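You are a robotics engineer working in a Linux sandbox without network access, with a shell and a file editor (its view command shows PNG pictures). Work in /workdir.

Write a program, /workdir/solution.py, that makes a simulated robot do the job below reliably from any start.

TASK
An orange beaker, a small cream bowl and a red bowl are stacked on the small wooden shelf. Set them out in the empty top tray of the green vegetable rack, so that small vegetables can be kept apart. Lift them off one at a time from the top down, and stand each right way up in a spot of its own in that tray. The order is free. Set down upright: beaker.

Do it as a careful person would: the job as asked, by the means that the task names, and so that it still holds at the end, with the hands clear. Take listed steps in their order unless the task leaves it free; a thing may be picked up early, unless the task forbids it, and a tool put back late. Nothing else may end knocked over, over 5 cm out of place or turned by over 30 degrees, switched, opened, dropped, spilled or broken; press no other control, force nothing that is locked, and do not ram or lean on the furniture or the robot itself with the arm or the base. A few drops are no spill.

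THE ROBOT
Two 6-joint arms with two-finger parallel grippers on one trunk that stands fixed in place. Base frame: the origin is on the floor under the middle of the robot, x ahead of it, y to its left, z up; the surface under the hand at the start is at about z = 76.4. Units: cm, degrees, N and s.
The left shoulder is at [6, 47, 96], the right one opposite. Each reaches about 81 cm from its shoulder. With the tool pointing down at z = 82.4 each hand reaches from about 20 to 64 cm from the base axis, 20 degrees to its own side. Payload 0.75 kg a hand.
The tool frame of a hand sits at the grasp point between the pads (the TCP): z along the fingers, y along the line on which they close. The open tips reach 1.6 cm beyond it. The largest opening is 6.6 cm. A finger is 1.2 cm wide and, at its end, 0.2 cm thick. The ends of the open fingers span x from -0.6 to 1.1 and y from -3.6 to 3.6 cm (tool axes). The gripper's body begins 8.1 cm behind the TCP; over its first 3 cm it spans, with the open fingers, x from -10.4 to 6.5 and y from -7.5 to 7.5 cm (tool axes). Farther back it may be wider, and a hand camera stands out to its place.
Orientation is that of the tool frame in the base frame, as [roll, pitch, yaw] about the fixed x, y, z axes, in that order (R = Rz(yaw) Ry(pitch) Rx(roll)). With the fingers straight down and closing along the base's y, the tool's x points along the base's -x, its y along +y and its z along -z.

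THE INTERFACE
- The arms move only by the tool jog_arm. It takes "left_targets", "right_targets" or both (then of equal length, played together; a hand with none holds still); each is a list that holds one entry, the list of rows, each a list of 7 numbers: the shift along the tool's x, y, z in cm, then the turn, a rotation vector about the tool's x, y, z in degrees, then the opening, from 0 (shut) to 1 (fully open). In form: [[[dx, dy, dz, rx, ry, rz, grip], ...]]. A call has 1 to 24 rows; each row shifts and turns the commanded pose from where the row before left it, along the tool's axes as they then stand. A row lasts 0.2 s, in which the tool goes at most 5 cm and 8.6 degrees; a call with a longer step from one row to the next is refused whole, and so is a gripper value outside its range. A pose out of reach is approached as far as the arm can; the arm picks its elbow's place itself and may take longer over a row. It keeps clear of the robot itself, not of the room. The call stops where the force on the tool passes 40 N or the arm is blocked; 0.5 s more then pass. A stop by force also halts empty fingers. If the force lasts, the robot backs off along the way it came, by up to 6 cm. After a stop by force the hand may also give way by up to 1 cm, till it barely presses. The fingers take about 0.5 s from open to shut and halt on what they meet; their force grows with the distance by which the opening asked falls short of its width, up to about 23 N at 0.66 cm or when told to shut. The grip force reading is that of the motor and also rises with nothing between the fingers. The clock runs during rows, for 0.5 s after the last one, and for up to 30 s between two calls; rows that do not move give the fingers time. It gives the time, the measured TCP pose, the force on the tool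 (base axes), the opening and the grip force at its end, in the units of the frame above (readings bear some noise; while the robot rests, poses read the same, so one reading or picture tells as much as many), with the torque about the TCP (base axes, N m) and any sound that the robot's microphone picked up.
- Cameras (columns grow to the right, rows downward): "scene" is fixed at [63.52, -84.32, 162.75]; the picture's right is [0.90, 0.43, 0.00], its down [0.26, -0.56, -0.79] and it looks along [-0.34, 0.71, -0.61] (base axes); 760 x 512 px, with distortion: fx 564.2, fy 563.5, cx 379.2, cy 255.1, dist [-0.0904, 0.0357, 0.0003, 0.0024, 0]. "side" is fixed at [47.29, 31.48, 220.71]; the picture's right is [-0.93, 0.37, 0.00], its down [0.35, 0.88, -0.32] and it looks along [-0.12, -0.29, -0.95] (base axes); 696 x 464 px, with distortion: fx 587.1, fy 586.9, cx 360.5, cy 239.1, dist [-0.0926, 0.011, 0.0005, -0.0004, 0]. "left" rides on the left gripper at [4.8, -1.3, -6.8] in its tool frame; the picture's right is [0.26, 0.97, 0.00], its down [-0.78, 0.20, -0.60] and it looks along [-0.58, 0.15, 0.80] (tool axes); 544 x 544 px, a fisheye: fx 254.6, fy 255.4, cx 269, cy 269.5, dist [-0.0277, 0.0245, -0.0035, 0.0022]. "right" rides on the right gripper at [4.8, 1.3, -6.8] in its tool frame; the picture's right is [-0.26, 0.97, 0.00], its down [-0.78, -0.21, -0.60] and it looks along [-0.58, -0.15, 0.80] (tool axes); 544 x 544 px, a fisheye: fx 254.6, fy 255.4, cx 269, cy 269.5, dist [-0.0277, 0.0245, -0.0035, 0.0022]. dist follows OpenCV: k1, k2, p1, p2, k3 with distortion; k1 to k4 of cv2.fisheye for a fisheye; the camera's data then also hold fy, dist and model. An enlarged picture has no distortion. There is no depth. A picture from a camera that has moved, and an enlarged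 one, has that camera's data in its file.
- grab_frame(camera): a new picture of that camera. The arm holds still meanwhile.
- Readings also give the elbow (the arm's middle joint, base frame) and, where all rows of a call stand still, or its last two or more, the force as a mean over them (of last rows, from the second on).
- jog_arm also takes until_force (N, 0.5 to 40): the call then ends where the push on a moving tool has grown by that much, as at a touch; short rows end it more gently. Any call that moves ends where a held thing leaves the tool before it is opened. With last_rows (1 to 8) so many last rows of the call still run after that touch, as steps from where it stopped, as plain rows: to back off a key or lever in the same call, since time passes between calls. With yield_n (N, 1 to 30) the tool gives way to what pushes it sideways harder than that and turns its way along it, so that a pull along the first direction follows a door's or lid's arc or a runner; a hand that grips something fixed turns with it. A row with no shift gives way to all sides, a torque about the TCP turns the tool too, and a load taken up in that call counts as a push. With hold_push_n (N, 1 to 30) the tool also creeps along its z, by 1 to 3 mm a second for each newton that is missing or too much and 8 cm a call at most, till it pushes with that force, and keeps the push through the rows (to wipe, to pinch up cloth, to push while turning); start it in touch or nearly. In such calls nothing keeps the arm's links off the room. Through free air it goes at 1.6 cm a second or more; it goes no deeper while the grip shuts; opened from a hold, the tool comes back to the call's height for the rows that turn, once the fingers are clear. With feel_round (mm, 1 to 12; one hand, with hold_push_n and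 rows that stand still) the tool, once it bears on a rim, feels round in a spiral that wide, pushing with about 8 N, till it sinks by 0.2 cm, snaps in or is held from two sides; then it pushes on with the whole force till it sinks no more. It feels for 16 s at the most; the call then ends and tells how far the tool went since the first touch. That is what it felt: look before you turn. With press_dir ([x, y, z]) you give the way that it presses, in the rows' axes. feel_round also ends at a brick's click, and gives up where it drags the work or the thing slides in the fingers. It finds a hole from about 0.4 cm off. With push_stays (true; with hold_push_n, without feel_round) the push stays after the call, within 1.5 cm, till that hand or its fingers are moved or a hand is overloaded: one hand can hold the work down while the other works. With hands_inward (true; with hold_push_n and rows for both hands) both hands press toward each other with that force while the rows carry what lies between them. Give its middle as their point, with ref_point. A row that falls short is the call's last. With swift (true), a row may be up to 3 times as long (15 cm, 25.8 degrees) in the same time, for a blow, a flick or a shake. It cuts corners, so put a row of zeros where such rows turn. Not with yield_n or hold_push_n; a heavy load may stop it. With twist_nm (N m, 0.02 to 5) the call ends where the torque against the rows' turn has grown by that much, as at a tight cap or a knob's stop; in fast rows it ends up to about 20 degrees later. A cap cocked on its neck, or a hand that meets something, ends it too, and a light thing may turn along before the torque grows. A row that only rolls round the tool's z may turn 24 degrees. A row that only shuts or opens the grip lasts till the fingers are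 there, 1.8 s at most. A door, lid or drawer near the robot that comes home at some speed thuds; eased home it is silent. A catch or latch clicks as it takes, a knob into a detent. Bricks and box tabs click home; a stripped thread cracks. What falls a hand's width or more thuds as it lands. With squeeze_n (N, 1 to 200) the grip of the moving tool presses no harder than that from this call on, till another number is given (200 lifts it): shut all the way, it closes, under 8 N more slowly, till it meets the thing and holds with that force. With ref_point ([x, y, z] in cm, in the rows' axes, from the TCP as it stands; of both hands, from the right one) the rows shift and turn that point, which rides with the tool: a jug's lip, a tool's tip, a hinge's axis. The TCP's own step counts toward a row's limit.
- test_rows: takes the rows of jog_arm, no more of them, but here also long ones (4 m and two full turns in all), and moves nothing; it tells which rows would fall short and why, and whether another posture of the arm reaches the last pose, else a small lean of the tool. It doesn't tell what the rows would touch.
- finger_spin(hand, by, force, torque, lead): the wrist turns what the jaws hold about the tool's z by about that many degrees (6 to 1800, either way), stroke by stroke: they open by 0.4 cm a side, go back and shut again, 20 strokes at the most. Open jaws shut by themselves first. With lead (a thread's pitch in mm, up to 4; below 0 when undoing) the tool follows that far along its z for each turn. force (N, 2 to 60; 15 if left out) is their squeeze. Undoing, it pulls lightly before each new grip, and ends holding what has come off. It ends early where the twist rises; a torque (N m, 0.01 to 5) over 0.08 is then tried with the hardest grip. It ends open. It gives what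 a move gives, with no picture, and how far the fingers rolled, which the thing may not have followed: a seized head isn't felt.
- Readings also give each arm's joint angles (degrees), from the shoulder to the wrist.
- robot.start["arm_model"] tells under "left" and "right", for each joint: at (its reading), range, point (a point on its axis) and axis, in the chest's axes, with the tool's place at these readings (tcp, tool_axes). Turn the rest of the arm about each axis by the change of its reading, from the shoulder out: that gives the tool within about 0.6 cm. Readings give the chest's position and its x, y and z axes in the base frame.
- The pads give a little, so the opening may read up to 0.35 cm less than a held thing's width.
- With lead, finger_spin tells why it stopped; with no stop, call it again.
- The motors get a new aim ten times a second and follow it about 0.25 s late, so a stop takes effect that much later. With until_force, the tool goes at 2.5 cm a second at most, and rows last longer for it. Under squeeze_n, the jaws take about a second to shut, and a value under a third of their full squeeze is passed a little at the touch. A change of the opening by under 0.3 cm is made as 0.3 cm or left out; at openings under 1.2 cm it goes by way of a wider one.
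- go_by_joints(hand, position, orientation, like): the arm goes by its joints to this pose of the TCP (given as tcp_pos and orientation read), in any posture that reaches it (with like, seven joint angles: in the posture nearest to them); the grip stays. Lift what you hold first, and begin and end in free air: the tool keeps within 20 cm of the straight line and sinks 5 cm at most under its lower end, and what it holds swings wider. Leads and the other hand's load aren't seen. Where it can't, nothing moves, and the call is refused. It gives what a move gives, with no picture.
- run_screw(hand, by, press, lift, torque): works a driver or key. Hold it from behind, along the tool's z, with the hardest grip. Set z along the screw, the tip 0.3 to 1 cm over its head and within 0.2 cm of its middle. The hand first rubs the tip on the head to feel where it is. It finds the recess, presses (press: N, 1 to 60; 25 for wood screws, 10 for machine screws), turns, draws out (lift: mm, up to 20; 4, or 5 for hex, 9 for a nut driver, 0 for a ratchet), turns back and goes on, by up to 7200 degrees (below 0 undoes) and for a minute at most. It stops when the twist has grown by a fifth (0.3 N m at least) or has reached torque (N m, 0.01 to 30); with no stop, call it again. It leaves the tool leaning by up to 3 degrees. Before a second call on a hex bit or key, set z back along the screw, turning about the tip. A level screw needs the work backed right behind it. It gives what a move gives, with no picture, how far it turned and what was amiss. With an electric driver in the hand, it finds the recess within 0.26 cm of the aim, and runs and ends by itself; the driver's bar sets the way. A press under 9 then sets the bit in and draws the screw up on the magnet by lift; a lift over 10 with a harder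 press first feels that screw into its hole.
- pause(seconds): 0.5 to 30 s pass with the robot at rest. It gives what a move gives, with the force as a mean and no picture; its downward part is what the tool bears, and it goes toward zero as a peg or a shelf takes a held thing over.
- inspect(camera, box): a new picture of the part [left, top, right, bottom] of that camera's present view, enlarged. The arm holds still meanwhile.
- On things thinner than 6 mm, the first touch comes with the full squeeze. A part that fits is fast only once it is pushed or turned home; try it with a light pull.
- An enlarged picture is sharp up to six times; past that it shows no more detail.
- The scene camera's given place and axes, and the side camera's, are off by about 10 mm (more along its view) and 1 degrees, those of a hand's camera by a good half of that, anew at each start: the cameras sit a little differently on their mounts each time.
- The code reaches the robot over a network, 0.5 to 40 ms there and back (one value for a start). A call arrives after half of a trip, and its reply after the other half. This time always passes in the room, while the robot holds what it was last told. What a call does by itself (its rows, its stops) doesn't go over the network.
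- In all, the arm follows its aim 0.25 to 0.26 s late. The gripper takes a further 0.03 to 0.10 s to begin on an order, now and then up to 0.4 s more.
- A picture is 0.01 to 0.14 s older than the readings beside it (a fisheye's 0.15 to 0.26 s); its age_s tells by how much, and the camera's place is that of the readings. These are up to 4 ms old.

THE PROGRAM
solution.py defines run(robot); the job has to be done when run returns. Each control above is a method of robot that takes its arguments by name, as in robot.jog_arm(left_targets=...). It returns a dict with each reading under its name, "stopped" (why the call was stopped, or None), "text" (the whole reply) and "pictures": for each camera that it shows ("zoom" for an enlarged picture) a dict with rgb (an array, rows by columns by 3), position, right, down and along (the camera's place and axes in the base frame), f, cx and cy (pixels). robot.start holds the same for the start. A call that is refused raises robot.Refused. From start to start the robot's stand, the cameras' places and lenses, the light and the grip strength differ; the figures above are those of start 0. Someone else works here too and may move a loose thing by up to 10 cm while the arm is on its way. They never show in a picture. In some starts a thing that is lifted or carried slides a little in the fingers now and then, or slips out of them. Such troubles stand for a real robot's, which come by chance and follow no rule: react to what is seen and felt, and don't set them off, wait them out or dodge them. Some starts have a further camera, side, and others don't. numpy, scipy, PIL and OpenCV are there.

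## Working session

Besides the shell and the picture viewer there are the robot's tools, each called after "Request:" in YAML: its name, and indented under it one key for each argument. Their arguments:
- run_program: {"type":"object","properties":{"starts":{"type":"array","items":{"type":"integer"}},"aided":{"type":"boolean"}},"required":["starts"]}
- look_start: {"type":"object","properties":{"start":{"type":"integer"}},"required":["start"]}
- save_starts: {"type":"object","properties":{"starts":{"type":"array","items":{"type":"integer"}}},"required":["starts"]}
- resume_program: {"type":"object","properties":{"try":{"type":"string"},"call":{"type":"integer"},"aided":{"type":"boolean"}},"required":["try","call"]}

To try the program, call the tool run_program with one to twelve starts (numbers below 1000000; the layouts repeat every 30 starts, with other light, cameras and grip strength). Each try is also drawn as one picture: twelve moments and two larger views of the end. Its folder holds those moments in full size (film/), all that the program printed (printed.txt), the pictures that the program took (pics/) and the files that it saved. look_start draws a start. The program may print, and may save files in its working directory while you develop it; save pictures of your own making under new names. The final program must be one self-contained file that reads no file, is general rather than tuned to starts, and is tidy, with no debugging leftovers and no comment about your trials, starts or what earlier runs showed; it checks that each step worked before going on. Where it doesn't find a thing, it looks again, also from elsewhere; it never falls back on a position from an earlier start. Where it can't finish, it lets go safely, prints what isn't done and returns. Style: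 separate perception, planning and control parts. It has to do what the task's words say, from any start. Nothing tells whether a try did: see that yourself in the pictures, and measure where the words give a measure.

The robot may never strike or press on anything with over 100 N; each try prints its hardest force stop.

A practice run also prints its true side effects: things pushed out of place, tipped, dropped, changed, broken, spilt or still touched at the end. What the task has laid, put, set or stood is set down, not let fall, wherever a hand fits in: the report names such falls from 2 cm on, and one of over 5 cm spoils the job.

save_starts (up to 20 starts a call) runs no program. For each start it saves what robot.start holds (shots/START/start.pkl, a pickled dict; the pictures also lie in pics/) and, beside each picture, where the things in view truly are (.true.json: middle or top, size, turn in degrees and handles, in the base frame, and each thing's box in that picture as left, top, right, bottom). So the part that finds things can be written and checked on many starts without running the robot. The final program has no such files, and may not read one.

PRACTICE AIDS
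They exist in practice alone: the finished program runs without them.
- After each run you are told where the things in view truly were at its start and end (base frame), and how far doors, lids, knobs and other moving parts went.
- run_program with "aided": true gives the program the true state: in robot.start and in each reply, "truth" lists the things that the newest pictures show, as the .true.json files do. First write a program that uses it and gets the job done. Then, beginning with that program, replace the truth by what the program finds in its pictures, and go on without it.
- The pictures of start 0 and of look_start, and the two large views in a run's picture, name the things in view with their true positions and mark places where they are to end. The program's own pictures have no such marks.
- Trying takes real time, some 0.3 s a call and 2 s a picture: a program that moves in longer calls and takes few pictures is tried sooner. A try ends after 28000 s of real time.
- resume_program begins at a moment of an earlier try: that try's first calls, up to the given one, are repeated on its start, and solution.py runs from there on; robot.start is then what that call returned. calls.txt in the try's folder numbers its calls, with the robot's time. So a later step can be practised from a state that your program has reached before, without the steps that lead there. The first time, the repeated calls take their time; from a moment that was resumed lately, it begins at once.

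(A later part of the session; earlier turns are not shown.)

```bash
cd /workdir; cat > tools_list.py <<'E'
import json,pickle,glob,os
for s in range(40):
    st=pickle.load(open(f'shots/{s}/start.pkl','rb'))
    th={}
    allt=[]
    for f in glob.glob(f'shots/{s}/pics/*.true.json'):
        for t in json.load(open(f))['things']:
            k=(t['name'],str(t.get('centre',t.get('top'))))
            th[k]=t
    print('---',s,list(st['pictures']),'L',st['left_tcp_pos'],'R',st['right_tcp_pos'],'chest',st['chest position'], 'scene',st['pictures']['scene']['position'])
    for k,t in sorted(th.items()):
        if 'key' in t['name'] or 'button' in t['name']: continue
        print('    ',t['name'],t.get('centre',t.get('top')),t.get('size'),t.get('yaw'),t.get('foot_top_z'))
E
python3 tools_list.py
```

```text
--- 0 ['scene', 'right', 'left', 'side'] L [28.16, 7.03, 113.21] R [28.07, -21.66, 113.3] chest [-0.01, -0.0, 96.01] scene [ 63.52 -84.32 162.75]
     beaker [39.0, 13.0, 92.9] [7.4, 7.2, 10.0] -90.0 [87.9, 97.9]
     enamel bowl [39.0, 13.0, 89.5] [15.0, 14.6, 6.1] -90.0 [86.5, 92.6]
     enamel bowl [39.0, 13.0, 90.0] [12.0, 11.7, 5.6] -90.0 [87.2, 92.8]
     kitchen light switch [57.8, 10.0, 130.0] None None None
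     rechargeable lantern [42.0, 36.0, 111.8] [8.2, 8.2, 19.9] -90.0 [101.9, 121.8]
     rechargeable lantern [54.5, 20.5, 96.4] [8.2, 8.2, 19.9] -90.0 [86.5, 106.4]
     top vegetable tray [42.0, -31.0, 76.4] [52.0, 26.0] -90.0 None
--- 1 ['scene', 'right', 'left', 'side'] L [26.92, 10.96, 113.27] R [26.61, -11.6, 113.26] chest [-0.01, 0.02, 96.01] scene [ 64.48 -54.99 178.26]
     beaker [39.0, 23.0, 92.9] [7.4, 7.2, 10.0] -90.0 [87.9, 97.9]
     enamel bowl [39.0, 23.0, 89.5] [15.0, 14.6, 6.1] -90.0 [86.5, 92.6]
     enamel bowl [39.0, 23.0, 90.0] [12.0, 11.7, 5.6] -90.0 [87.2, 92.8]
     galley light switch [57.8, 20.0, 142.0] None None None
     kitchen light switch [57.8, 20.0, 130.0] None None None
     rechargeable lantern [42.0, 46.0, 111.8] [8.2, 8.2, 19.9] -90.0 [101.9, 121.8]
     rechargeable lantern [54.5, 30.5, 96.4] [8.2, 8.2, 19.9] -90.0 [86.5, 106.4]
     top vegetable tray [42.0, -21.0, 76.4] [52.0, 26.0] -90.0 None
--- 2 ['scene', 'right', 'left', 'side'] L [27.65, 8.95, 113.19] R [25.88, -13.09, 113.32] chest [0.0, 0.01, 96.01] scene [ 31.53  42.89 177.78]
     beaker [39.0, 18.0, 92.9] [7.4, 7.2, 10.0] -90.0 [87.9, 97.9]
     enamel bowl [39.0, 18.0, 89.5] [15.0, 14.6, 6.1] -90.0 [86.5, 92.6]
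     enamel bowl [39.0, 18.0, 90.0] [12.0, 11.7, 5.6] -90.0 [87.2, 92.8]
     kitchen light switch [57.8, 15.0, 130.0] None None None
     rechargeable lantern [42.0, 41.0, 111.8] [8.2, 8.2, 19.9] -90.0 [101.9, 121.8]
     rechargeable lantern [54.5, 25.5, 96.4] [8.2, 8.2, 19.9] -90.0 [86.5, 106.4]
     top vegetable tray [42.0, -26.0, 76.4] [52.0, 26.0] -90.0 None
--- 3 ['scene', 'right', 'left', 'side'] L [30.02, 47.0, 115.84] R [31.93, -26.99, 113.38] chest [0.03, -0.0, 95.99] scene [ 54.98 -69.51 182.37]
     backup power switch [31.8, 57.0, 93.0] None None None
     battery charge switch [31.8, 51.0, 93.0] None None None
     beaker [39.0, 13.0, 92.9] [7.4, 7.2, 10.0] -90.0 [87.9, 97.9]
     enamel bowl [39.0, 13.0, 89.5] [15.0, 14.6, 6.1] -90.0 [86.5, 92.6]
     enamel bowl [39.0, 13.0, 90.0] [12.0, 11.7, 5.6] -90.0 [87.2, 92.8]
     geyser thermostat [53.9, 70.0, 108.5] None None None
     rechargeable lantern [42.0, 36.0, 111.8] [8.2, 8.2, 19.9] -90.0 [101.9, 121.8]
     top vegetable tray [42.0, -31.0, 76.4] [52.0, 26.0] -90.0 None
--- 4 ['scene', 'right', 'left', 'side'] L [27.44, 9.47, 113.29] R [26.91, -10.92, 113.23] chest [0.0, -0.01, 96.0] scene [  58.15 -111.02  176.82]
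     beaker [39.0, 23.0, 92.9] [7.4, 7.2, 10.0] -90.0 [87.9, 97.9]
     enamel bowl [39.0, 23.0, 89.5] [15.0, 14.6, 6.1] -90.0 [86.5, 92.6]
     enamel bowl [39.0, 23.0, 90.0] [12.0, 11.7, 5.6] -90.0 [87.2, 92.8]
     galley light switch [57.8, 20.0, 142.0] None None None
     kitchen light switch [57.8, 20.0, 130.0] None None None
     rechargeable lantern [42.0, 46.0, 111.8] [8.2, 8.2, 19.9] -90.0 [101.9, 121.8]
     rechargeable lantern [54.5, 30.5, 96.4] [8.2, 8.2, 19.9] -90.0 [86.5, 106.4]
     top vegetable tray [42.0, -21.0, 76.4] [52.0, 26.0] -90.0 None
--- 5 ['scene', 'right', 'left', 'side'] L [26.73, 11.36, 113.16] R [30.26, -18.47, 116.47] chest [0.01, 0.0, 96.0] scene [ 40.31  77.33 194.14]
     beaker [39.0, 18.0, 92.9] [7.4, 7.2, 10.0] -90.0 [87.9, 97.9]
     enamel bowl [39.0, 18.0, 89.5] [15.0, 14.6, 6.1] -90.0 [86.5, 92.6]
     enamel bowl [39.0, 18.0, 90.0] [12.0, 11.7, 5.6] -90.0 [87.2, 92.8]
     kitchen light switch [57.8, 15.0, 130.0] None None None
     rechargeable lantern [42.0, 41.0, 111.8] [8.2, 8.2, 19.9] -90.0 [101.9, 121.8]
     rechargeable lantern [54.5, 25.5, 96.4] [8.2, 8.2, 19.9] -90.0 [86.5, 106.4]
     top vegetable tray [42.0, -26.0, 76.4] [52.0, 26.0] -90.0 None
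--- 6 ['scene', 'right', 'left', 'side'] L [30.07, 47.03, 115.8] R [30.68, -17.72, 113.29] chest [-0.01, 0.0, 96.0] scene [ 64.58 -71.34 177.65]
     backup power switch [31.8, 57.0, 93.0] None None None
     battery charge switch [31.8, 51.0, 93.0] None None None
     beaker [39.0, 13.0, 92.9] [7.4, 7.2, 10.0] -90.0 [87.9, 97.9]
     enamel bowl [39.0, 13.0, 89.5] [15.0, 14.6, 6.1] -90.0 [86.5, 92.6]
     enamel bowl [39.0, 13.0, 90.0] [12.0, 11.7, 5.6] -90.0 [87.2, 92.8]
     kitchen light switch [57.8, 10.0, 130.0] None None None
     rechargeable lantern [42.0, 36.0, 111.8] [8.2, 8.2, 19.9] -90.0 [101.9, 121.8]
     rechargeable lantern [54.5, 20.5, 96.4] [8.2, 8.2, 19.9] -90.0 [86.5, 106.4]
     top vegetable tray [42.0, -31.0, 76.4] [52.0, 26.0] -90.0 None
--- 7 ['scene', 'right', 'left', 'side'] L [25.44, 13.96, 116.24] R [27.38, -9.56, 113.19] chest [0.01, -0.0, 96.0] scene [ 36.31  66.12 159.94]
     beaker [39.0, 23.0, 92.9] [7.4, 7.2, 10.0] -90.0 [87.9, 97.9]
     enamel bowl [39.0, 23.0, 89.5] [15.0, 14.6, 6.1] -90.0 [86.5, 92.6]
     enamel bowl [39.0, 23.0, 90.0] [12.0, 11.7, 5.6] -90.0 [87.2, 92.8]
     kitchen light switch [57.8, 20.0, 130.0] None None None
     rechargeable lantern [42.0, 46.0, 111.8] [8.2, 8.2, 19.9] -90.0 [101.9, 121.8]
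     rechargeable lantern [54.5, 30.5, 96.4] [8.2, 8.2, 19.9] -90.0 [86.5, 106.4]
     top vegetable tray [42.0, -21.0, 76.4] [52.0, 26.0] -90.0 None
--- 8 ['scene', 'right', 'left', 'side'] L [28.2, 6.75, 113.17] R [31.13, -16.91, 113.28] chest [-0.0, 0.01, 96.0] scene [  76.77 -104.46  183.36]
     beaker [39.0, 18.0, 92.9] [7.4, 7.2, 10.0] -90.0 [87.9, 97.9]
     enamel bowl [39.0, 18.0, 89.5] [15.0, 14.6, 6.1] -90.0 [86.5, 92.6]
     enamel bowl [39.0, 18.0, 90.0] [12.0, 11.7, 5.6] -90.0 [87.2, 92.8]
     kitchen light switch [57.8, 15.0, 130.0] None None None
     rechargeable lantern [42.0, 41.0, 111.8] [8.2, 8.2, 19.9] -90.0 [101.9, 121.8]
     rechargeable lantern [54.5, 25.5, 96.4] [8.2, 8.2, 19.9] -90.0 [86.5, 106.4]
     top vegetable tray [42.0, -26.0, 76.4] [52.0, 26.0] -90.0 None
--- 9 ['scene', 'right', 'left', 'side'] L [30.02, 47.03, 115.78] R [27.93, -21.77, 113.38] chest [0.01, -0.0, 96.01] scene [-27.4  -70.5  155.79]
     backup power switch [31.8, 57.0, 93.0] None None None
     battery charge switch [31.8, 51.0, 93.0] None None None
     beaker [39.0, 13.0, 92.9] [7.4, 7.2, 10.0] -90.0 [87.9, 97.9]
     enamel bowl [39.0, 13.0, 89.5] [15.0, 14.6, 6.1] -90.0 [86.5, 92.6]
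     enamel bowl [39.0, 13.0, 90.0] [12.0, 11.7, 5.6] -90.0 [87.2, 92.8]
     geyser thermostat [53.9, 70.0, 108.5] None None None
     rechargeable lantern [42.0, 36.0, 111.8] [8.2, 8.2, 19.9] -90.0 [101.9, 121.8]
     top vegetable tray [42.0, -31.0, 76.4] [52.0, 26.0] -90.0 None
--- 10 ['scene', 'right', 'left', 'side'] L [26.95, 10.84, 113.23] R [27.6, -8.92, 113.23] chest [-0.01, 0.0, 96.0] scene [ 68.34 -64.01 170.15]
     beaker [39.0, 23.0, 92.9] [7.4, 7.2, 10.0] -90.0 [87.9, 97.9]
     enamel bowl [39.0, 23.0, 89.5] [15.0, 14.6, 6.1] -90.0 [86.5, 92.6]
     enamel bowl [39.0, 23.0, 90.0] [12.0, 11.7, 5.6] -90.0 [87.2, 92.8]
     kitchen light switch [57.8, 20.0, 130.0] None None None
     rechargeable lantern [42.0, 46.0, 111.8] [8.2, 8.2, 19.9] -90.0 [101.9, 121.8]
     rechargeable lantern [54.5, 30.5, 96.4] [8.2, 8.2, 19.9] -90.0 [86.5, 106.4]
     top vegetable tray [42.0, -21.0, 76.4] [52.0, 26.0] -90.0 None
--- 11 ['scene', 'right', 'left', 'side'] L [28.07, 7.72, 113.21] R [29.32, -19.92, 113.32] chest [0.01, -0.01, 96.01] scene [ 25.89  54.07 167.53]
     beaker [39.0, 18.0, 92.9] [7.4, 7.2, 10.0] -90.0 [87.9, 97.9]
     enamel bowl [39.0, 18.0, 89.5] [15.0, 14.6, 6.1] -90.0 [86.5, 92.6]
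     enamel bowl [39.0, 18.0, 90.0] [12.0, 11.7, 5.6] -90.0 [87.2, 92.8]
     kitchen light switch [57.8, 15.0, 130.0] None None None
     rechargeable lantern [42.0, 41.0, 111.8] [8.2, 8.2, 19.9] -90.0 [101.9, 121.8]
     rechargeable lantern [54.5, 25.5, 96.4] [8.2, 8.2, 19.9] -90.0 [86.5, 106.4]
     top vegetable tray [42.0, -26.0, 76.4] [52.0, 26.0] -90.0 None
--- 12 ['scene', 'right', 'left', 'side'] L [28.44, 5.78, 113.2] R [29.71, -19.28, 113.3] chest [-0.0, -0.01, 96.01] scene [ 73.49 -83.03 206.94]
     beaker [39.0, 13.0, 92.9] [7.4, 7.2, 10.0] -90.0 [87.9, 97.9]
     enamel bowl [39.0, 13.0, 89.5] [15.0, 14.6, 6.1] -90.0 [86.5, 92.6]
     enamel bowl [39.0, 13.0, 90.0] [12.0, 11.7, 5.6] -90.0 [87.2, 92.8]
     galley light switch [57.8, 10.0, 142.0] None None None
     kitchen light switch [57.8, 10.0, 130.0] None None None
     rechargeable lantern [42.0, 36.0, 111.8] [8.2, 8.2, 19.9] -90.0 [101.9, 121.8]
     rechargeable lantern [54.5, 20.5, 96.4] [8.2, 8.2, 19.9] -90.0 [86.5, 106.4]
     top vegetable tray [42.0, -31.0, 76.4] [52.0, 26.0] -90.0 None
--- 13 ['scene', 'right', 'left', 'side'] L [26.43, 11.86, 113.24] R [27.27, -9.96, 115.51] chest [0.0, -0.01, 96.0] scene [ 34.71  58.7  168.39]
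     beaker [39.0, 23.0, 92.9] [7.4, 7.2, 10.0] -90.0 [87.9, 97.9]
     enamel bowl [39.0, 23.0, 89.5] [15.0, 14.6, 6.1] -90.0 [86.5, 92.6]
     enamel bowl [39.0, 23.0, 90.0] [12.0, 11.7, 5.6] -90.0 [87.2, 92.8]
     kitchen light switch [57.8, 20.0, 130.0] None None None
     rechargeable lantern [42.0, 46.0, 111.8] [8.2, 8.2, 19.9] -90.0 [101.9, 121.8]
     rechargeable lantern [54.5, 30.5, 96.4] [8.2, 8.2, 19.9] -90.0 [86.5, 106.4]
     top vegetable tray [42.0, -21.0, 76.4] [52.0, 26.0] -90.0 None
--- 14 ['scene', 'right', 'left', 'side'] L [28.42, 6.12, 113.17] R [30.53, -17.9, 113.27] chest [-0.01, -0.01, 95.99] scene [ 62.27 -86.09 155.11]
     beaker [39.0, 18.0, 92.9] [7.4, 7.2, 10.0] -90.0 [87.9, 97.9]
     enamel bowl [39.0, 18.0, 89.5] [15.0, 14.6, 6.1] -90.0 [86.5, 92.6]
     enamel bowl [39.0, 18.0, 90.0] [12.0, 11.7, 5.6] -90.0 [87.2, 92.8]
     galley light switch [57.8, 15.0, 142.0] None None None
     kitchen light switch [57.8, 15.0, 130.0] None None None
     rechargeable lantern [42.0, 41.0, 111.8] [8.2, 8.2, 19.9] -90.0 [101.9, 121.8]
     rechargeable lantern [54.5, 25.5, 96.4] [8.2, 8.2, 19.9] -90.0 [86.5, 106.4]
     top vegetable tray [42.0, -26.0, 76.4] [52.0, 26.0] -90.0 None
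--- 15 ['scene', 'right', 'left', 'side'] L [30.04, 46.99, 115.81] R [28.56, -20.98, 113.36] chest [-0.0, 0.0, 96.0] scene [ 55.51 -63.75 186.54]
     backup power switch [31.8, 57.0, 93.0] None None None
     battery charge switch [31.8, 51.0, 93.0] None None None
     beaker [39.0, 13.0, 92.9] [7.4, 7.2, 10.0] -90.0 [87.9, 97.9]
     enamel bowl [39.0, 13.0, 89.5] [15.0, 14.6, 6.1] -90.0 [86.5, 92.6]
     enamel bowl [39.0, 13.0, 90.0] [12.0, 11.7, 5.6] -90.0 [87.2, 92.8]
     geyser thermostat [53.9, 70.0, 108.5] None None None
     rechargeable lantern [42.0, 36.0, 111.8] [8.2, 8.2, 19.9] -90.0 [101.9, 121.8]
     top vegetable tray [42.0, -31.0, 76.4] [52.0, 26.0] -90.0 None
--- 16 ['scene', 'right', 'left', 'side'] L [27.12, 10.41, 113.28] R [27.88, -8.19, 113.17] chest [0.02, -0.01, 96.01] scene [ 29.71 -90.99 146.88]
     beaker [39.0, 23.0, 92.9] [7.4, 7.2, 10.0] -90.0 [87.9, 97.9]
     enamel bowl [39.0, 23.0, 89.5] [15.0, 14.6, 6.1] -90.0 [86.5, 92.6]
     enamel bowl [39.0, 23.0, 90.0] [12.0, 11.7, 5.6] -90.0 [87.2, 92.8]
     kitchen light switch [57.8, 20.0, 130.0] None None None
     rechargeable lantern [42.0, 46.0, 111.8] [8.2, 8.2, 19.9] -90.0 [101.9, 121.8]
     rechargeable lantern [54.5, 30.5, 96.4] [8.2, 8.2, 19.9] -90.0 [86.5, 106.4]
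     top vegetable tray [42.0, -21.0, 76.4] [52.0, 26.0] -90.0 None
--- 17 ['scene', 'right', 'left', 'side'] L [28.3, 6.39, 113.23] R [31.05, -17.01, 113.28] chest [-0.0, 0.01, 96.0] scene [  80.66 -102.75  183.14]
     beaker [39.0, 18.0, 92.9] [7.4, 7.2, 10.0] -90.0 [87.9, 97.9]
     enamel bowl [39.0, 18.0, 89.5] [15.0, 14.6, 6.1] -90.0 [86.5, 92.6]
     enamel bowl [39.0, 18.0, 90.0] [12.0, 11.7, 5.6] -90.0 [87.2, 92.8]
     galley light switch [57.8, 15.0, 142.0] None None None
     kitchen light switch [57.8, 15.0, 130.0] None None None
     rechargeable lantern [42.0, 41.0, 111.8] [8.2, 8.2, 19.9] -90.0 [101.9, 121.8]
     rechargeable lantern [54.5, 25.5, 96.4] [8.2, 8.2, 19.9] -90.0 [86.5, 106.4]
     top vegetable tray [42.0, -26.0, 76.4] [52.0, 26.0] -90.0 None
--- 18 ['scene', 'right', 'left', 'side'] L [30.03, 47.06, 115.81] R [27.17, -22.79, 115.59] chest [0.01, -0.01, 95.99] scene [ 36.37  62.72 181.92]
     backup power switch [31.8, 57.0, 93.0] None None None
     battery charge switch [31.8, 51.0, 93.0] None None None
     beaker [39.0, 13.0, 92.9] [7.4, 7.2, 10.0] -90.0 [87.9, 97.9]
     enamel bowl [39.0, 13.0, 89.5] [15.0, 14.6, 6.1] -90.0 [86.5, 92.6]
     enamel bowl [39.0, 13.0, 90.0] [12.0, 11.7, 5.6] -90.0 [87.2, 92.8]
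     geyser thermostat [53.9, 70.0, 108.5] None None None
     rechargeable lantern [42.0, 36.0, 111.8] [8.2, 8.2, 19.9] -90.0 [101.9, 121.8]
     top vegetable tray [42.0, -31.0, 76.4] [52.0, 26.0] -90.0 None
--- 19 ['scene', 'right', 'left', 'side'] L [25.71, 13.55, 113.32] R [26.39, -12.01, 113.22] chest [-0.01, 0.01, 96.0] scene [ 27.43  72.99 149.06]
     beaker [39.0, 23.0, 92.9] [7.4, 7.2, 10.0] -90.0 [87.9, 97.9]
     enamel bowl [39.0, 23.0, 89.5] [15.0, 14.6, 6.1] -90.0 [86.5, 92.6]
     enamel bowl [39.0, 23.0, 90.0] [12.0, 11.7, 5.6] -90.0 [87.2, 92.8]
     kitchen light switch [57.8, 20.0, 130.0] None None None
     rechargeable lantern [42.0, 46.0, 111.8] [8.2, 8.2, 19.9] -90.0 [101.9, 121.8]
     rechargeable lantern [54.5, 30.5, 96.4] [8.2, 8.2, 19.9] -90.0 [86.5, 106.4]
     top vegetable tray [42.0, -21.0, 76.4] [52.0, 26.0] -90.0 None
--- 20 ['scene', 'right', 'left', 'side'] L [28.44, 5.99, 113.12] R [30.13, -18.68, 113.33] chest [0.01, 0.01, 96.0] scene [ 65.16 -80.56 160.55]
     beaker [39.0, 18.0, 92.9] [7.4, 7.2, 10.0] -90.0 [87.9, 97.9]
     enamel bowl [39.0, 18.0, 89.5] [15.0, 14.6, 6.1] -90.0 [86.5, 92.6]
     enamel bowl [39.0, 18.0, 90.0] [12.0, 11.7, 5.6] -90.0 [87.2, 92.8]
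     galley light switch [57.8, 15.0, 142.0] None None None
     kitchen light switch [57.8, 15.0, 130.0] None None None
     rechargeable lantern [42.0, 41.0, 111.8] [8.2, 8.2, 19.9] -90.0 [101.9, 121.8]
     rechargeable lantern [54.5, 25.5, 96.4] [8.2, 8.2, 19.9] -90.0 [86.5, 106.4]
     top vegetable tray [42.0, -26.0, 76.4] [52.0, 26.0] -90.0 None
--- 21 ['scene', 'right', 'left', 'side'] L [27.22, 10.11, 113.27] R [25.83, -13.29, 113.26] chest [0.0, 0.01, 96.0] scene [ 64.52 -61.47 173.87]
     beaker [39.0, 23.0, 92.9] [7.4, 7.2, 10.0] -90.0 [87.9, 97.9]
     enamel bowl [39.0, 23.0, 89.5] [15.0, 14.6, 6.1] -90.0 [86.5, 92.6]
     enamel bowl [39.0, 23.0, 90.0] [12.0, 11.7, 5.6] -90.0 [87.2, 92.8]
     kitchen light switch [57.8, 20.0, 130.0] None None None
     rechargeable lantern [42.0, 46.0, 111.8] [8.2, 8.2, 19.9] -90.0 [101.9, 121.8]
     rechargeable lantern [54.5, 30.5, 96.4] [8.2, 8.2, 19.9] -90.0 [86.5, 106.4]
     top vegetable tray [42.0, -21.0, 76.4] [52.0, 26.0] -90.0 None
--- 22 ['scene', 'right', 'left', 'side'] L [27.93, 8.0, 113.22] R [30.0, -18.87, 113.32] chest [-0.0, -0.01, 96.0] scene [ 70.51 -75.21 163.34]
     beaker [39.0, 18.0, 92.9] [7.4, 7.2, 10.0] -90.0 [87.9, 97.9]
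     enamel bowl [39.0, 18.0, 89.5] [15.0, 14.6, 6.1] -90.0 [86.5, 92.6]
     enamel bowl [39.0, 18.0, 90.0] [12.0, 11.7, 5.6] -90.0 [87.2, 92.8]
     galley light switch [57.8, 15.0, 142.0] None None None
     kitchen light switch [57.8, 15.0, 130.0] None None None
     rechargeable lantern [42.0, 41.0, 111.8] [8.2, 8.2, 19.9] -90.0 [101.9, 121.8]
     rechargeable lantern [54.5, 25.5, 96.4] [8.2, 8.2, 19.9] -90.0 [86.5, 106.4]
     top vegetable tray [42.0, -26.0, 76.4] [52.0, 26.0] -90.0 None
--- 23 ['scene', 'right', 'left', 'side'] L [26.14, 12.75, 113.29] R [27.68, -8.63, 113.22] chest [0.01, -0.02, 96.01] scene [  26.54 -115.97  172.99]
     beaker [39.0, 23.0, 92.9] [7.4, 7.2, 10.0] -90.0 [87.9, 97.9]
     enamel bowl [39.0, 23.0, 89.5] [15.0, 14.6, 6.1] -90.0 [86.5, 92.6]
     enamel bowl [39.0, 23.0, 90.0] [12.0, 11.7, 5.6] -90.0 [87.2, 92.8]
     kitchen light switch [57.8, 20.0, 130.0] None None None
     rechargeable lantern [42.0, 46.0, 111.8] [8.2, 8.2, 19.9] -90.0 [101.9, 121.8]
     rechargeable lantern [54.5, 30.5, 96.4] [8.2, 8.2, 19.9] -90.0 [86.5, 106.4]
     top vegetable tray [42.0, -21.0, 76.4] [52.0, 26.0] -90.0 None
--- 24 ['scene', 'right', 'left', 'side'] L [28.3, 6.41, 113.18] R [26.45, -11.79, 113.34] chest [-0.01, -0.01, 96.0] scene [ 67.91 -78.28 161.54]
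     beaker [39.0, 18.0, 92.9] [7.4, 7.2, 10.0] -90.0 [87.9, 97.9]
     enamel bowl [39.0, 18.0, 89.5] [15.0, 14.6, 6.1] -90.0 [86.5, 92.6]
     enamel bowl [39.0, 18.0, 90.0] [12.0, 11.7, 5.6] -90.0 [87.2, 92.8]
     galley light switch [57.8, 15.0, 142.0] None None None
     kitchen light switch [57.8, 15.0, 130.0] None None None
     rechargeable lantern [42.0, 41.0, 111.8] [8.2, 8.2, 19.9] -90.0 [101.9, 121.8]
     rechargeable lantern [54.5, 25.5, 96.4] [8.2, 8.2, 19.9] -90.0 [86.5, 106.4]
     top vegetable tray [42.0, -26.0, 76.4] [52.0, 26.0] -90.0 None
--- 25 ['scene', 'right', 'left', 'side'] L [27.37, 9.64, 113.19] R [26.19, -12.5, 113.29] chest [-0.03, 0.01, 96.0] scene [ 36.13  66.91 158.89]
     beaker [39.0, 23.0, 92.9] [7.4, 7.2, 10.0] -90.0 [87.9, 97.9]
     enamel bowl [39.0, 23.0, 89.5] [15.0, 14.6, 6.1] -90.0 [86.5, 92.6]
     enamel bowl [39.0, 23.0, 90.0] [12.0, 11.7, 5.6] -90.0 [87.2, 92.8]
     kitchen light switch [57.8, 20.0, 130.0] None None None
     rechargeable lantern [42.0, 46.0, 111.8] [8.2, 8.2, 19.9] -90.0 [101.9, 121.8]
     rechargeable lantern [54.5, 30.5, 96.4] [8.2, 8.2, 19.9] -90.0 [86.5, 106.4]
     top vegetable tray [42.0, -21.0, 76.4] [52.0, 26.0] -90.0 None
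--- 26 ['scene', 'right', 'left', 'side'] L [28.4, 6.22, 113.18] R [31.2, -16.81, 113.26] chest [-0.0, -0.03, 96.0] scene [ 32.5   78.91 192.72]
     beaker [39.0, 18.0, 92.9] [7.4, 7.2, 10.0] -90.0 [87.9, 97.9]
     enamel bowl [39.0, 18.0, 89.5] [15.0, 14.6, 6.1] -90.0 [86.5, 92.6]
     enamel bowl [39.0, 18.0, 90.0] [12.0, 11.7, 5.6] -90.0 [87.2, 92.8]
     kitchen light switch [57.8, 15.0, 130.0] None None None
     rechargeable lantern [42.0, 41.0, 111.8] [8.2, 8.2, 19.9] -90.0 [101.9, 121.8]
     rechargeable lantern [54.5, 25.5, 96.4] [8.2, 8.2, 19.9] -90.0 [86.5, 106.4]
     top vegetable tray [42.0, -26.0, 76.4] [52.0, 26.0] -90.0 None
--- 27 ['scene', 'right', 'left', 'side'] L [28.22, 6.74, 113.17] R [26.38, -12.01, 113.26] chest [0.02, -0.02, 96.01] scene [ 24.75  77.79 193.35]
     beaker [39.0, 18.0, 92.9] [7.4, 7.2, 10.0] -90.0 [87.9, 97.9]
     enamel bowl [39.0, 18.0, 89.5] [15.0, 14.6, 6.1] -90.0 [86.5, 92.6]
     enamel bowl [39.0, 18.0, 90.0] [12.0, 11.7, 5.6] -90.0 [87.2, 92.8]
     kitchen light switch [57.8, 15.0, 130.0] None None None
     rechargeable lantern [42.0, 41.0, 111.8] [8.2, 8.2, 19.9] -90.0 [101.9, 121.8]
     rechargeable lantern [54.5, 25.5, 96.4] [8.2, 8.2, 19.9] -90.0 [86.5, 106.4]
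     top vegetable tray [42.0, -26.0, 76.4] [52.0, 26.0] -90.0 None
--- 28 ['scene', 'right', 'left', 'side'] L [28.34, 6.52, 113.17] R [26.07, -12.62, 113.28] chest [-0.01, 0.01, 96.02] scene [ 28.61  78.3  193.17]
     beaker [39.0, 18.0, 92.9] [7.4, 7.2, 10.0] -90.0 [87.9, 97.9]
     enamel bowl [39.0, 18.0, 89.5] [15.0, 14.6, 6.1] -90.0 [86.5, 92.6]
     enamel bowl [39.0, 18.0, 90.0] [12.0, 11.7, 5.6] -90.0 [87.2, 92.8]
     kitchen light switch [57.8, 15.0, 130.0] None None None
     rechargeable lantern [42.0, 41.0, 111.8] [8.2, 8.2, 19.9] -90.0 [101.9, 121.8]
     rechargeable lantern [54.5, 25.5, 96.4] [8.2, 8.2, 19.9] -90.0 [86.5, 106.4]
     top vegetable tray [42.0, -26.0, 76.4] [52.0, 26.0] -90.0 None
--- 29 ['scene', 'right', 'left', 'side'] L [26.76, 11.11, 113.22] R [26.04, -12.7, 113.22] chest [0.01, -0.01, 96.01] scene [ 61.59 -81.05 161.73]
     beaker [39.0, 18.0, 92.9] [7.4, 7.2, 10.0] -90.0 [87.9, 97.9]
     enamel bowl [39.0, 18.0, 89.5] [15.0, 14.6, 6.1] -90.0 [86.5, 92.6]
     enamel bowl [39.0, 18.0, 90.0] [12.0, 11.7, 5.6] -90.0 [87.2, 92.8]
     galley light switch [57.8, 15.0, 142.0] None None None
     kitchen light switch [57.8, 15.0, 130.0] None None None
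     rechargeable lantern [42.3, 40.7, 111.8] [8.2, 8.2, 19.9] -86.0 [101.9, 121.8]
     rechargeable lantern [54.5, 25.5, 96.4] [8.2, 8.2, 19.9] -90.0 [86.5, 106.4]
     top vegetable tray [42.0, -26.0, 76.4] [52.0, 26.0] -90.0 None
--- 30 ['scene', 'right', 'left', 'side'] L [30.03, 46.97, 115.83] R [31.8, -27.27, 113.37] chest [0.0, 0.0, 96.0] scene [-11.68  64.9  214.37]
     backup power switch [31.8, 57.0, 93.0] None None None
     battery charge switch [31.8, 51.0, 93.0] None None None
     beaker [39.0, 13.0, 92.9] [7.4, 7.2, 10.0] -90.0 [87.9, 97.9]
     enamel bowl [39.0, 13.0, 89.5] [15.0, 14.6, 6.1] -90.0 [86.5, 92.6]
     enamel bowl [39.0, 13.0, 90.0] [12.0, 11.7, 5.6] -90.0 [87.2, 92.8]
     geyser breaker [51.2, 62.8, 139.5] None None None
     geyser thermostat [53.9, 70.0, 108.5] None None None
     laundry breaker [51.2, 52.2, 139.5] None None None
     lights breaker [51.2, 57.5, 139.5] None None None
     rechargeable lantern [42.0, 36.0, 111.8] [8.2, 8.2, 19.9] -90.0 [101.9, 121.8]
     top vegetable tray [42.0, -31.0, 76.4] [52.0, 26.0] -90.0 None
--- 31 ['scene', 'right', 'left', 'side'] L [25.99, 12.86, 113.26] R [27.28, -9.94, 113.21] chest [-0.02, -0.01, 96.0] scene [ 17.03  64.16 159.74]
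     beaker [39.0, 23.0, 92.9] [7.4, 7.2, 10.0] -90.0 [87.9, 97.9]
     enamel bowl [39.0, 23.0, 89.5] [15.0, 14.6, 6.1] -90.0 [86.5, 92.6]
     enamel bowl [39.0, 23.0, 90.0] [12.0, 11.7, 5.6] -90.0 [87.2, 92.8]
     kitchen light switch [57.8, 20.0, 130.0] None None None
     rechargeable lantern [42.0, 46.0, 111.8] [8.2, 8.2, 19.9] -90.0 [101.9, 121.8]
     rechargeable lantern [54.5, 30.5, 96.4] [8.2, 8.2, 19.9] -90.0 [86.5, 106.4]
     top vegetable tray [42.0, -21.0, 76.4] [52.0, 26.0] -90.0 None
--- 32 ['scene', 'right', 'left', 'side'] L [28.14, 7.19, 113.2] R [30.4, -18.16, 113.32] chest [-0.0, 0.0, 96.0] scene [ 13.26  74.83 194.3 ]
     beaker [39.0, 18.0, 92.9] [7.4, 7.2, 10.0] -90.0 [87.9, 97.9]
     enamel bowl [39.0, 18.0, 89.5] [15.0, 14.6, 6.1] -90.0 [86.5, 92.6]
     enamel bowl [39.0, 18.0, 90.0] [12.0, 11.7, 5.6] -90.0 [87.2, 92.8]
     kitchen light switch [57.8, 15.0, 130.0] None None None
     rechargeable lantern [42.0, 41.0, 111.8] [8.2, 8.2, 19.9] -90.0 [101.9, 121.8]
     rechargeable lantern [54.5, 25.5, 96.4] [8.2, 8.2, 19.9] -90.0 [86.5, 106.4]
     top vegetable tray [42.0, -26.0, 76.4] [52.0, 26.0] -90.0 None
--- 33 ['scene', 'right', 'left', 'side'] L [30.02, 46.98, 116.42] R [27.43, -22.38, 116.83] chest [0.01, 0.01, 96.0] scene [  5.24  63.42 176.17]
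     backup power switch [31.8, 57.0, 93.0] None None None
     battery charge switch [31.8, 51.0, 93.0] None None None
     beaker [39.0, 13.0, 92.9] [7.4, 7.2, 10.0] -90.0 [87.9, 97.9]
     enamel bowl [39.0, 13.0, 89.5] [15.0, 14.6, 6.1] -90.0 [86.5, 92.6]
     enamel bowl [39.0, 13.0, 90.0] [12.0, 11.7, 5.6] -90.0 [87.2, 92.8]
     geyser thermostat [53.9, 70.0, 108.5] None None None
     laundry breaker [51.2, 52.2, 139.5] None None None
     rechargeable lantern [42.0, 36.0, 111.8] [8.2, 8.2, 19.9] -90.0 [101.9, 121.8]
     top vegetable tray [42.0, -31.0, 76.4] [52.0, 26.0] -90.0 None
--- 34 ['scene', 'right', 'left', 'side'] L [26.42, 12.08, 113.32] R [25.9, -13.09, 113.28] chest [-0.0, -0.01, 95.98] scene [  80.12 -102.28  178.17]
     beaker [39.0, 23.0, 92.9] [7.4, 7.2, 10.0] -90.0 [87.9, 97.9]
     enamel bowl [39.0, 23.0, 89.5] [15.0, 14.6, 6.1] -90.0 [86.5, 92.6]
     enamel bowl [39.0, 23.0, 90.0] [12.0, 11.7, 5.6] -90.0 [87.2, 92.8]
     rechargeable lantern [42.0, 46.0, 111.8] [8.2, 8.2, 19.9] -90.0 [101.9, 121.8]
     rechargeable lantern [54.5, 30.5, 96.4] [8.2, 8.2, 19.9] -90.0 [86.5, 106.4]
     top vegetable tray [42.0, -21.0, 76.4] [52.0, 26.0] -90.0 None
--- 35 ['scene', 'right', 'left', 'side'] L [27.32, 9.75, 113.2] R [30.52, -17.93, 113.32] chest [0.01, 0.01, 96.0] scene [  72.89 -112.97  174.85]
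     beaker [39.0, 18.0, 92.9] [7.4, 7.2, 10.0] -90.0 [87.9, 97.9]
     enamel bowl [39.0, 18.0, 89.5] [15.0, 14.6, 6.1] -90.0 [86.5, 92.6]
     enamel bowl [39.0, 18.0, 90.0] [12.0, 11.7, 5.6] -90.0 [87.2, 92.8]
     galley light switch [57.8, 15.0, 142.0] None None None
     kitchen light switch [57.8, 15.0, 130.0] None None None
     rechargeable lantern [42.0, 41.0, 111.8] [8.2, 8.2, 19.9] -90.0 [101.9, 121.8]
     rechargeable lantern [54.5, 25.5, 96.4] [8.2, 8.2, 19.9] -90.0 [86.5, 106.4]
     top vegetable tray [42.0, -26.0, 76.4] [52.0, 26.0] -90.0 None
--- 36 ['scene', 'right', 'left', 'side'] L [30.07, 47.05, 115.76] R [31.46, -27.61, 113.37] chest [0.0, 0.01, 95.99] scene [ 41.38  67.6  177.3 ]
     backup power switch [31.8, 57.0, 93.0] None None None
     battery charge switch [31.8, 51.0, 93.0] None None None
     beaker [39.0, 13.0, 92.9] [7.4, 7.2, 10.0] -90.0 [87.9, 97.9]
     enamel bowl [39.0, 13.0, 89.5] [15.0, 14.6, 6.1] -90.0 [86.5, 92.6]
     enamel bowl [39.0, 13.0, 90.0] [12.0, 11.7, 5.6] -90.0 [87.2, 92.8]
     laundry breaker [51.2, 52.2, 139.5] None None None
     rechargeable lantern [42.0, 36.0, 111.8] [8.2, 8.2, 19.9] -90.0 [101.9, 121.8]
     top vegetable tray [42.0, -31.0, 76.4] [52.0, 26.0] -90.0 None
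--- 37 ['scene', 'right', 'left', 'side'] L [25.9, 13.18, 113.22] R [27.16, -10.25, 115.29] chest [0.01, 0.02, 95.99] scene [ 79.15 -72.75 204.82]
     beaker [39.0, 23.0, 92.9] [7.4, 7.2, 10.0] -90.0 [87.9, 97.9]
     enamel bowl [39.0, 23.0, 89.5] [15.0, 14.6, 6.1] -90.0 [86.5, 92.6]
     enamel bowl [39.0, 23.0, 90.0] [12.0, 11.7, 5.6] -90.0 [87.2, 92.8]
     galley light switch [57.8, 20.0, 142.0] None None None
     kitchen light switch [57.8, 20.0, 130.0] None None None
     rechargeable lantern [42.0, 46.0, 111.8] [8.2, 8.2, 19.9] -90.0 [101.9, 121.8]
     rechargeable lantern [54.5, 30.5, 96.4] [8.2, 8.2, 19.9] -90.0 [86.5, 106.4]
     top vegetable tray [42.0, -21.0, 76.4] [52.0, 26.0] -90.0 None
--- 38 ['scene', 'right', 'left', 'side'] L [27.04, 10.62, 113.21] R [29.98, -18.94, 113.33] chest [0.02, -0.02, 95.99] scene [ 75.51 -82.29 151.48]
     beaker [39.0, 18.0, 92.9] [7.4, 7.2, 10.0] -90.0 [87.9, 97.9]
     enamel bowl [39.0, 18.0, 89.5] [15.0, 14.6, 6.1] -90.0 [86.5, 92.6]
     enamel bowl [39.0, 18.0, 90.0] [12.0, 11.7, 5.6] -90.0 [87.2, 92.8]
     kitchen light switch [57.8, 15.0, 130.0] None None None
     rechargeable lantern [42.0, 41.0, 111.8] [8.2, 8.2, 19.9] -90.0 [101.9, 121.8]
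     rechargeable lantern [54.5, 25.5, 96.4] [8.2, 8.2, 19.9] -90.0 [86.5, 106.4]
     top vegetable tray [42.0, -26.0, 76.4] [52.0, 26.0] -90.0 None
--- 39 ['scene', 'right', 'left', 'side'] L [28.48, 5.84, 113.17] R [31.95, -26.96, 113.4] chest [0.01, 0.0, 96.02] scene [ 43.71  53.98 161.97]
     beaker [39.0, 13.0, 92.9] [7.4, 7.2, 10.0] -90.0 [87.9, 97.9]
     enamel bowl [39.0, 13.0, 89.5] [15.0, 14.6, 6.1] -90.0 [86.5, 92.6]
     enamel bowl [39.0, 13.0, 90.0] [12.0, 11.7, 5.6] -90.0 [87.2, 92.8]
     kitchen light switch [57.8, 10.0, 130.0] None None None
     rechargeable lantern [42.0, 36.0, 111.8] [8.2, 8.2, 19.9] -90.0 [101.9, 121.8]
     rechargeable lantern [54.5, 20.5, 96.4] [8.2, 8.2, 19.9] -90.0 [86.5, 106.4]
     top vegetable tray [42.0, -31.0, 76.4] [52.0, 26.0] -90.0 None
```

```bash
cd /workdir; mkdir -p v; cat > mont.py <<'E'
import sys,pickle,numpy as np,cv2
def mont(ims,cols,out,scale=1.0):
    ims=[cv2.resize(i,None,fx=scale,fy=scale,interpolation=cv2.INTER_AREA if scale<1 else cv2.INTER_CUBIC) for i in ims]
    h=max(i.shape[0] for i in ims);w=max(i.shape[1] for i in ims)
    rows=(len(ims)+cols-1)//cols
    M=np.zeros((rows*h,cols*w,3),np.uint8)
    for k,i in enumerate(ims):
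        r,c=divmod(k,cols);M[r*h:r*h+i.shape[0],c*w:c*w+i.shape[1]]=i
    cv2.imwrite(out,M[...,::-1])
if __name__=='__main__':
    cam=sys.argv[1];starts=[int(a) for a in sys.argv[2].split(',')]
    ims=[]
    for s in starts:
        im=pickle.load(open(f'shots/{s}/start.pkl','rb'))['pictures'][cam]['rgb'].copy()
        cv2.putText(im,str(s),(10,30),0,1,(255,255,0),2);ims.append(im)
    mont(ims,int(sys.argv[3]),'v/m_'+cam+'.png',float(sys.argv[4]))
E
python3 mont.py scene 1,2,3,4,5,7,9,16,19 3 0.8; python3 mont.py left 1,2,3,4,5,7,9,16,19 3 1;  python3 mont.py side 1,2,3,4,5,7,9,16,19 3 0.8
```

```text
(no output)
```

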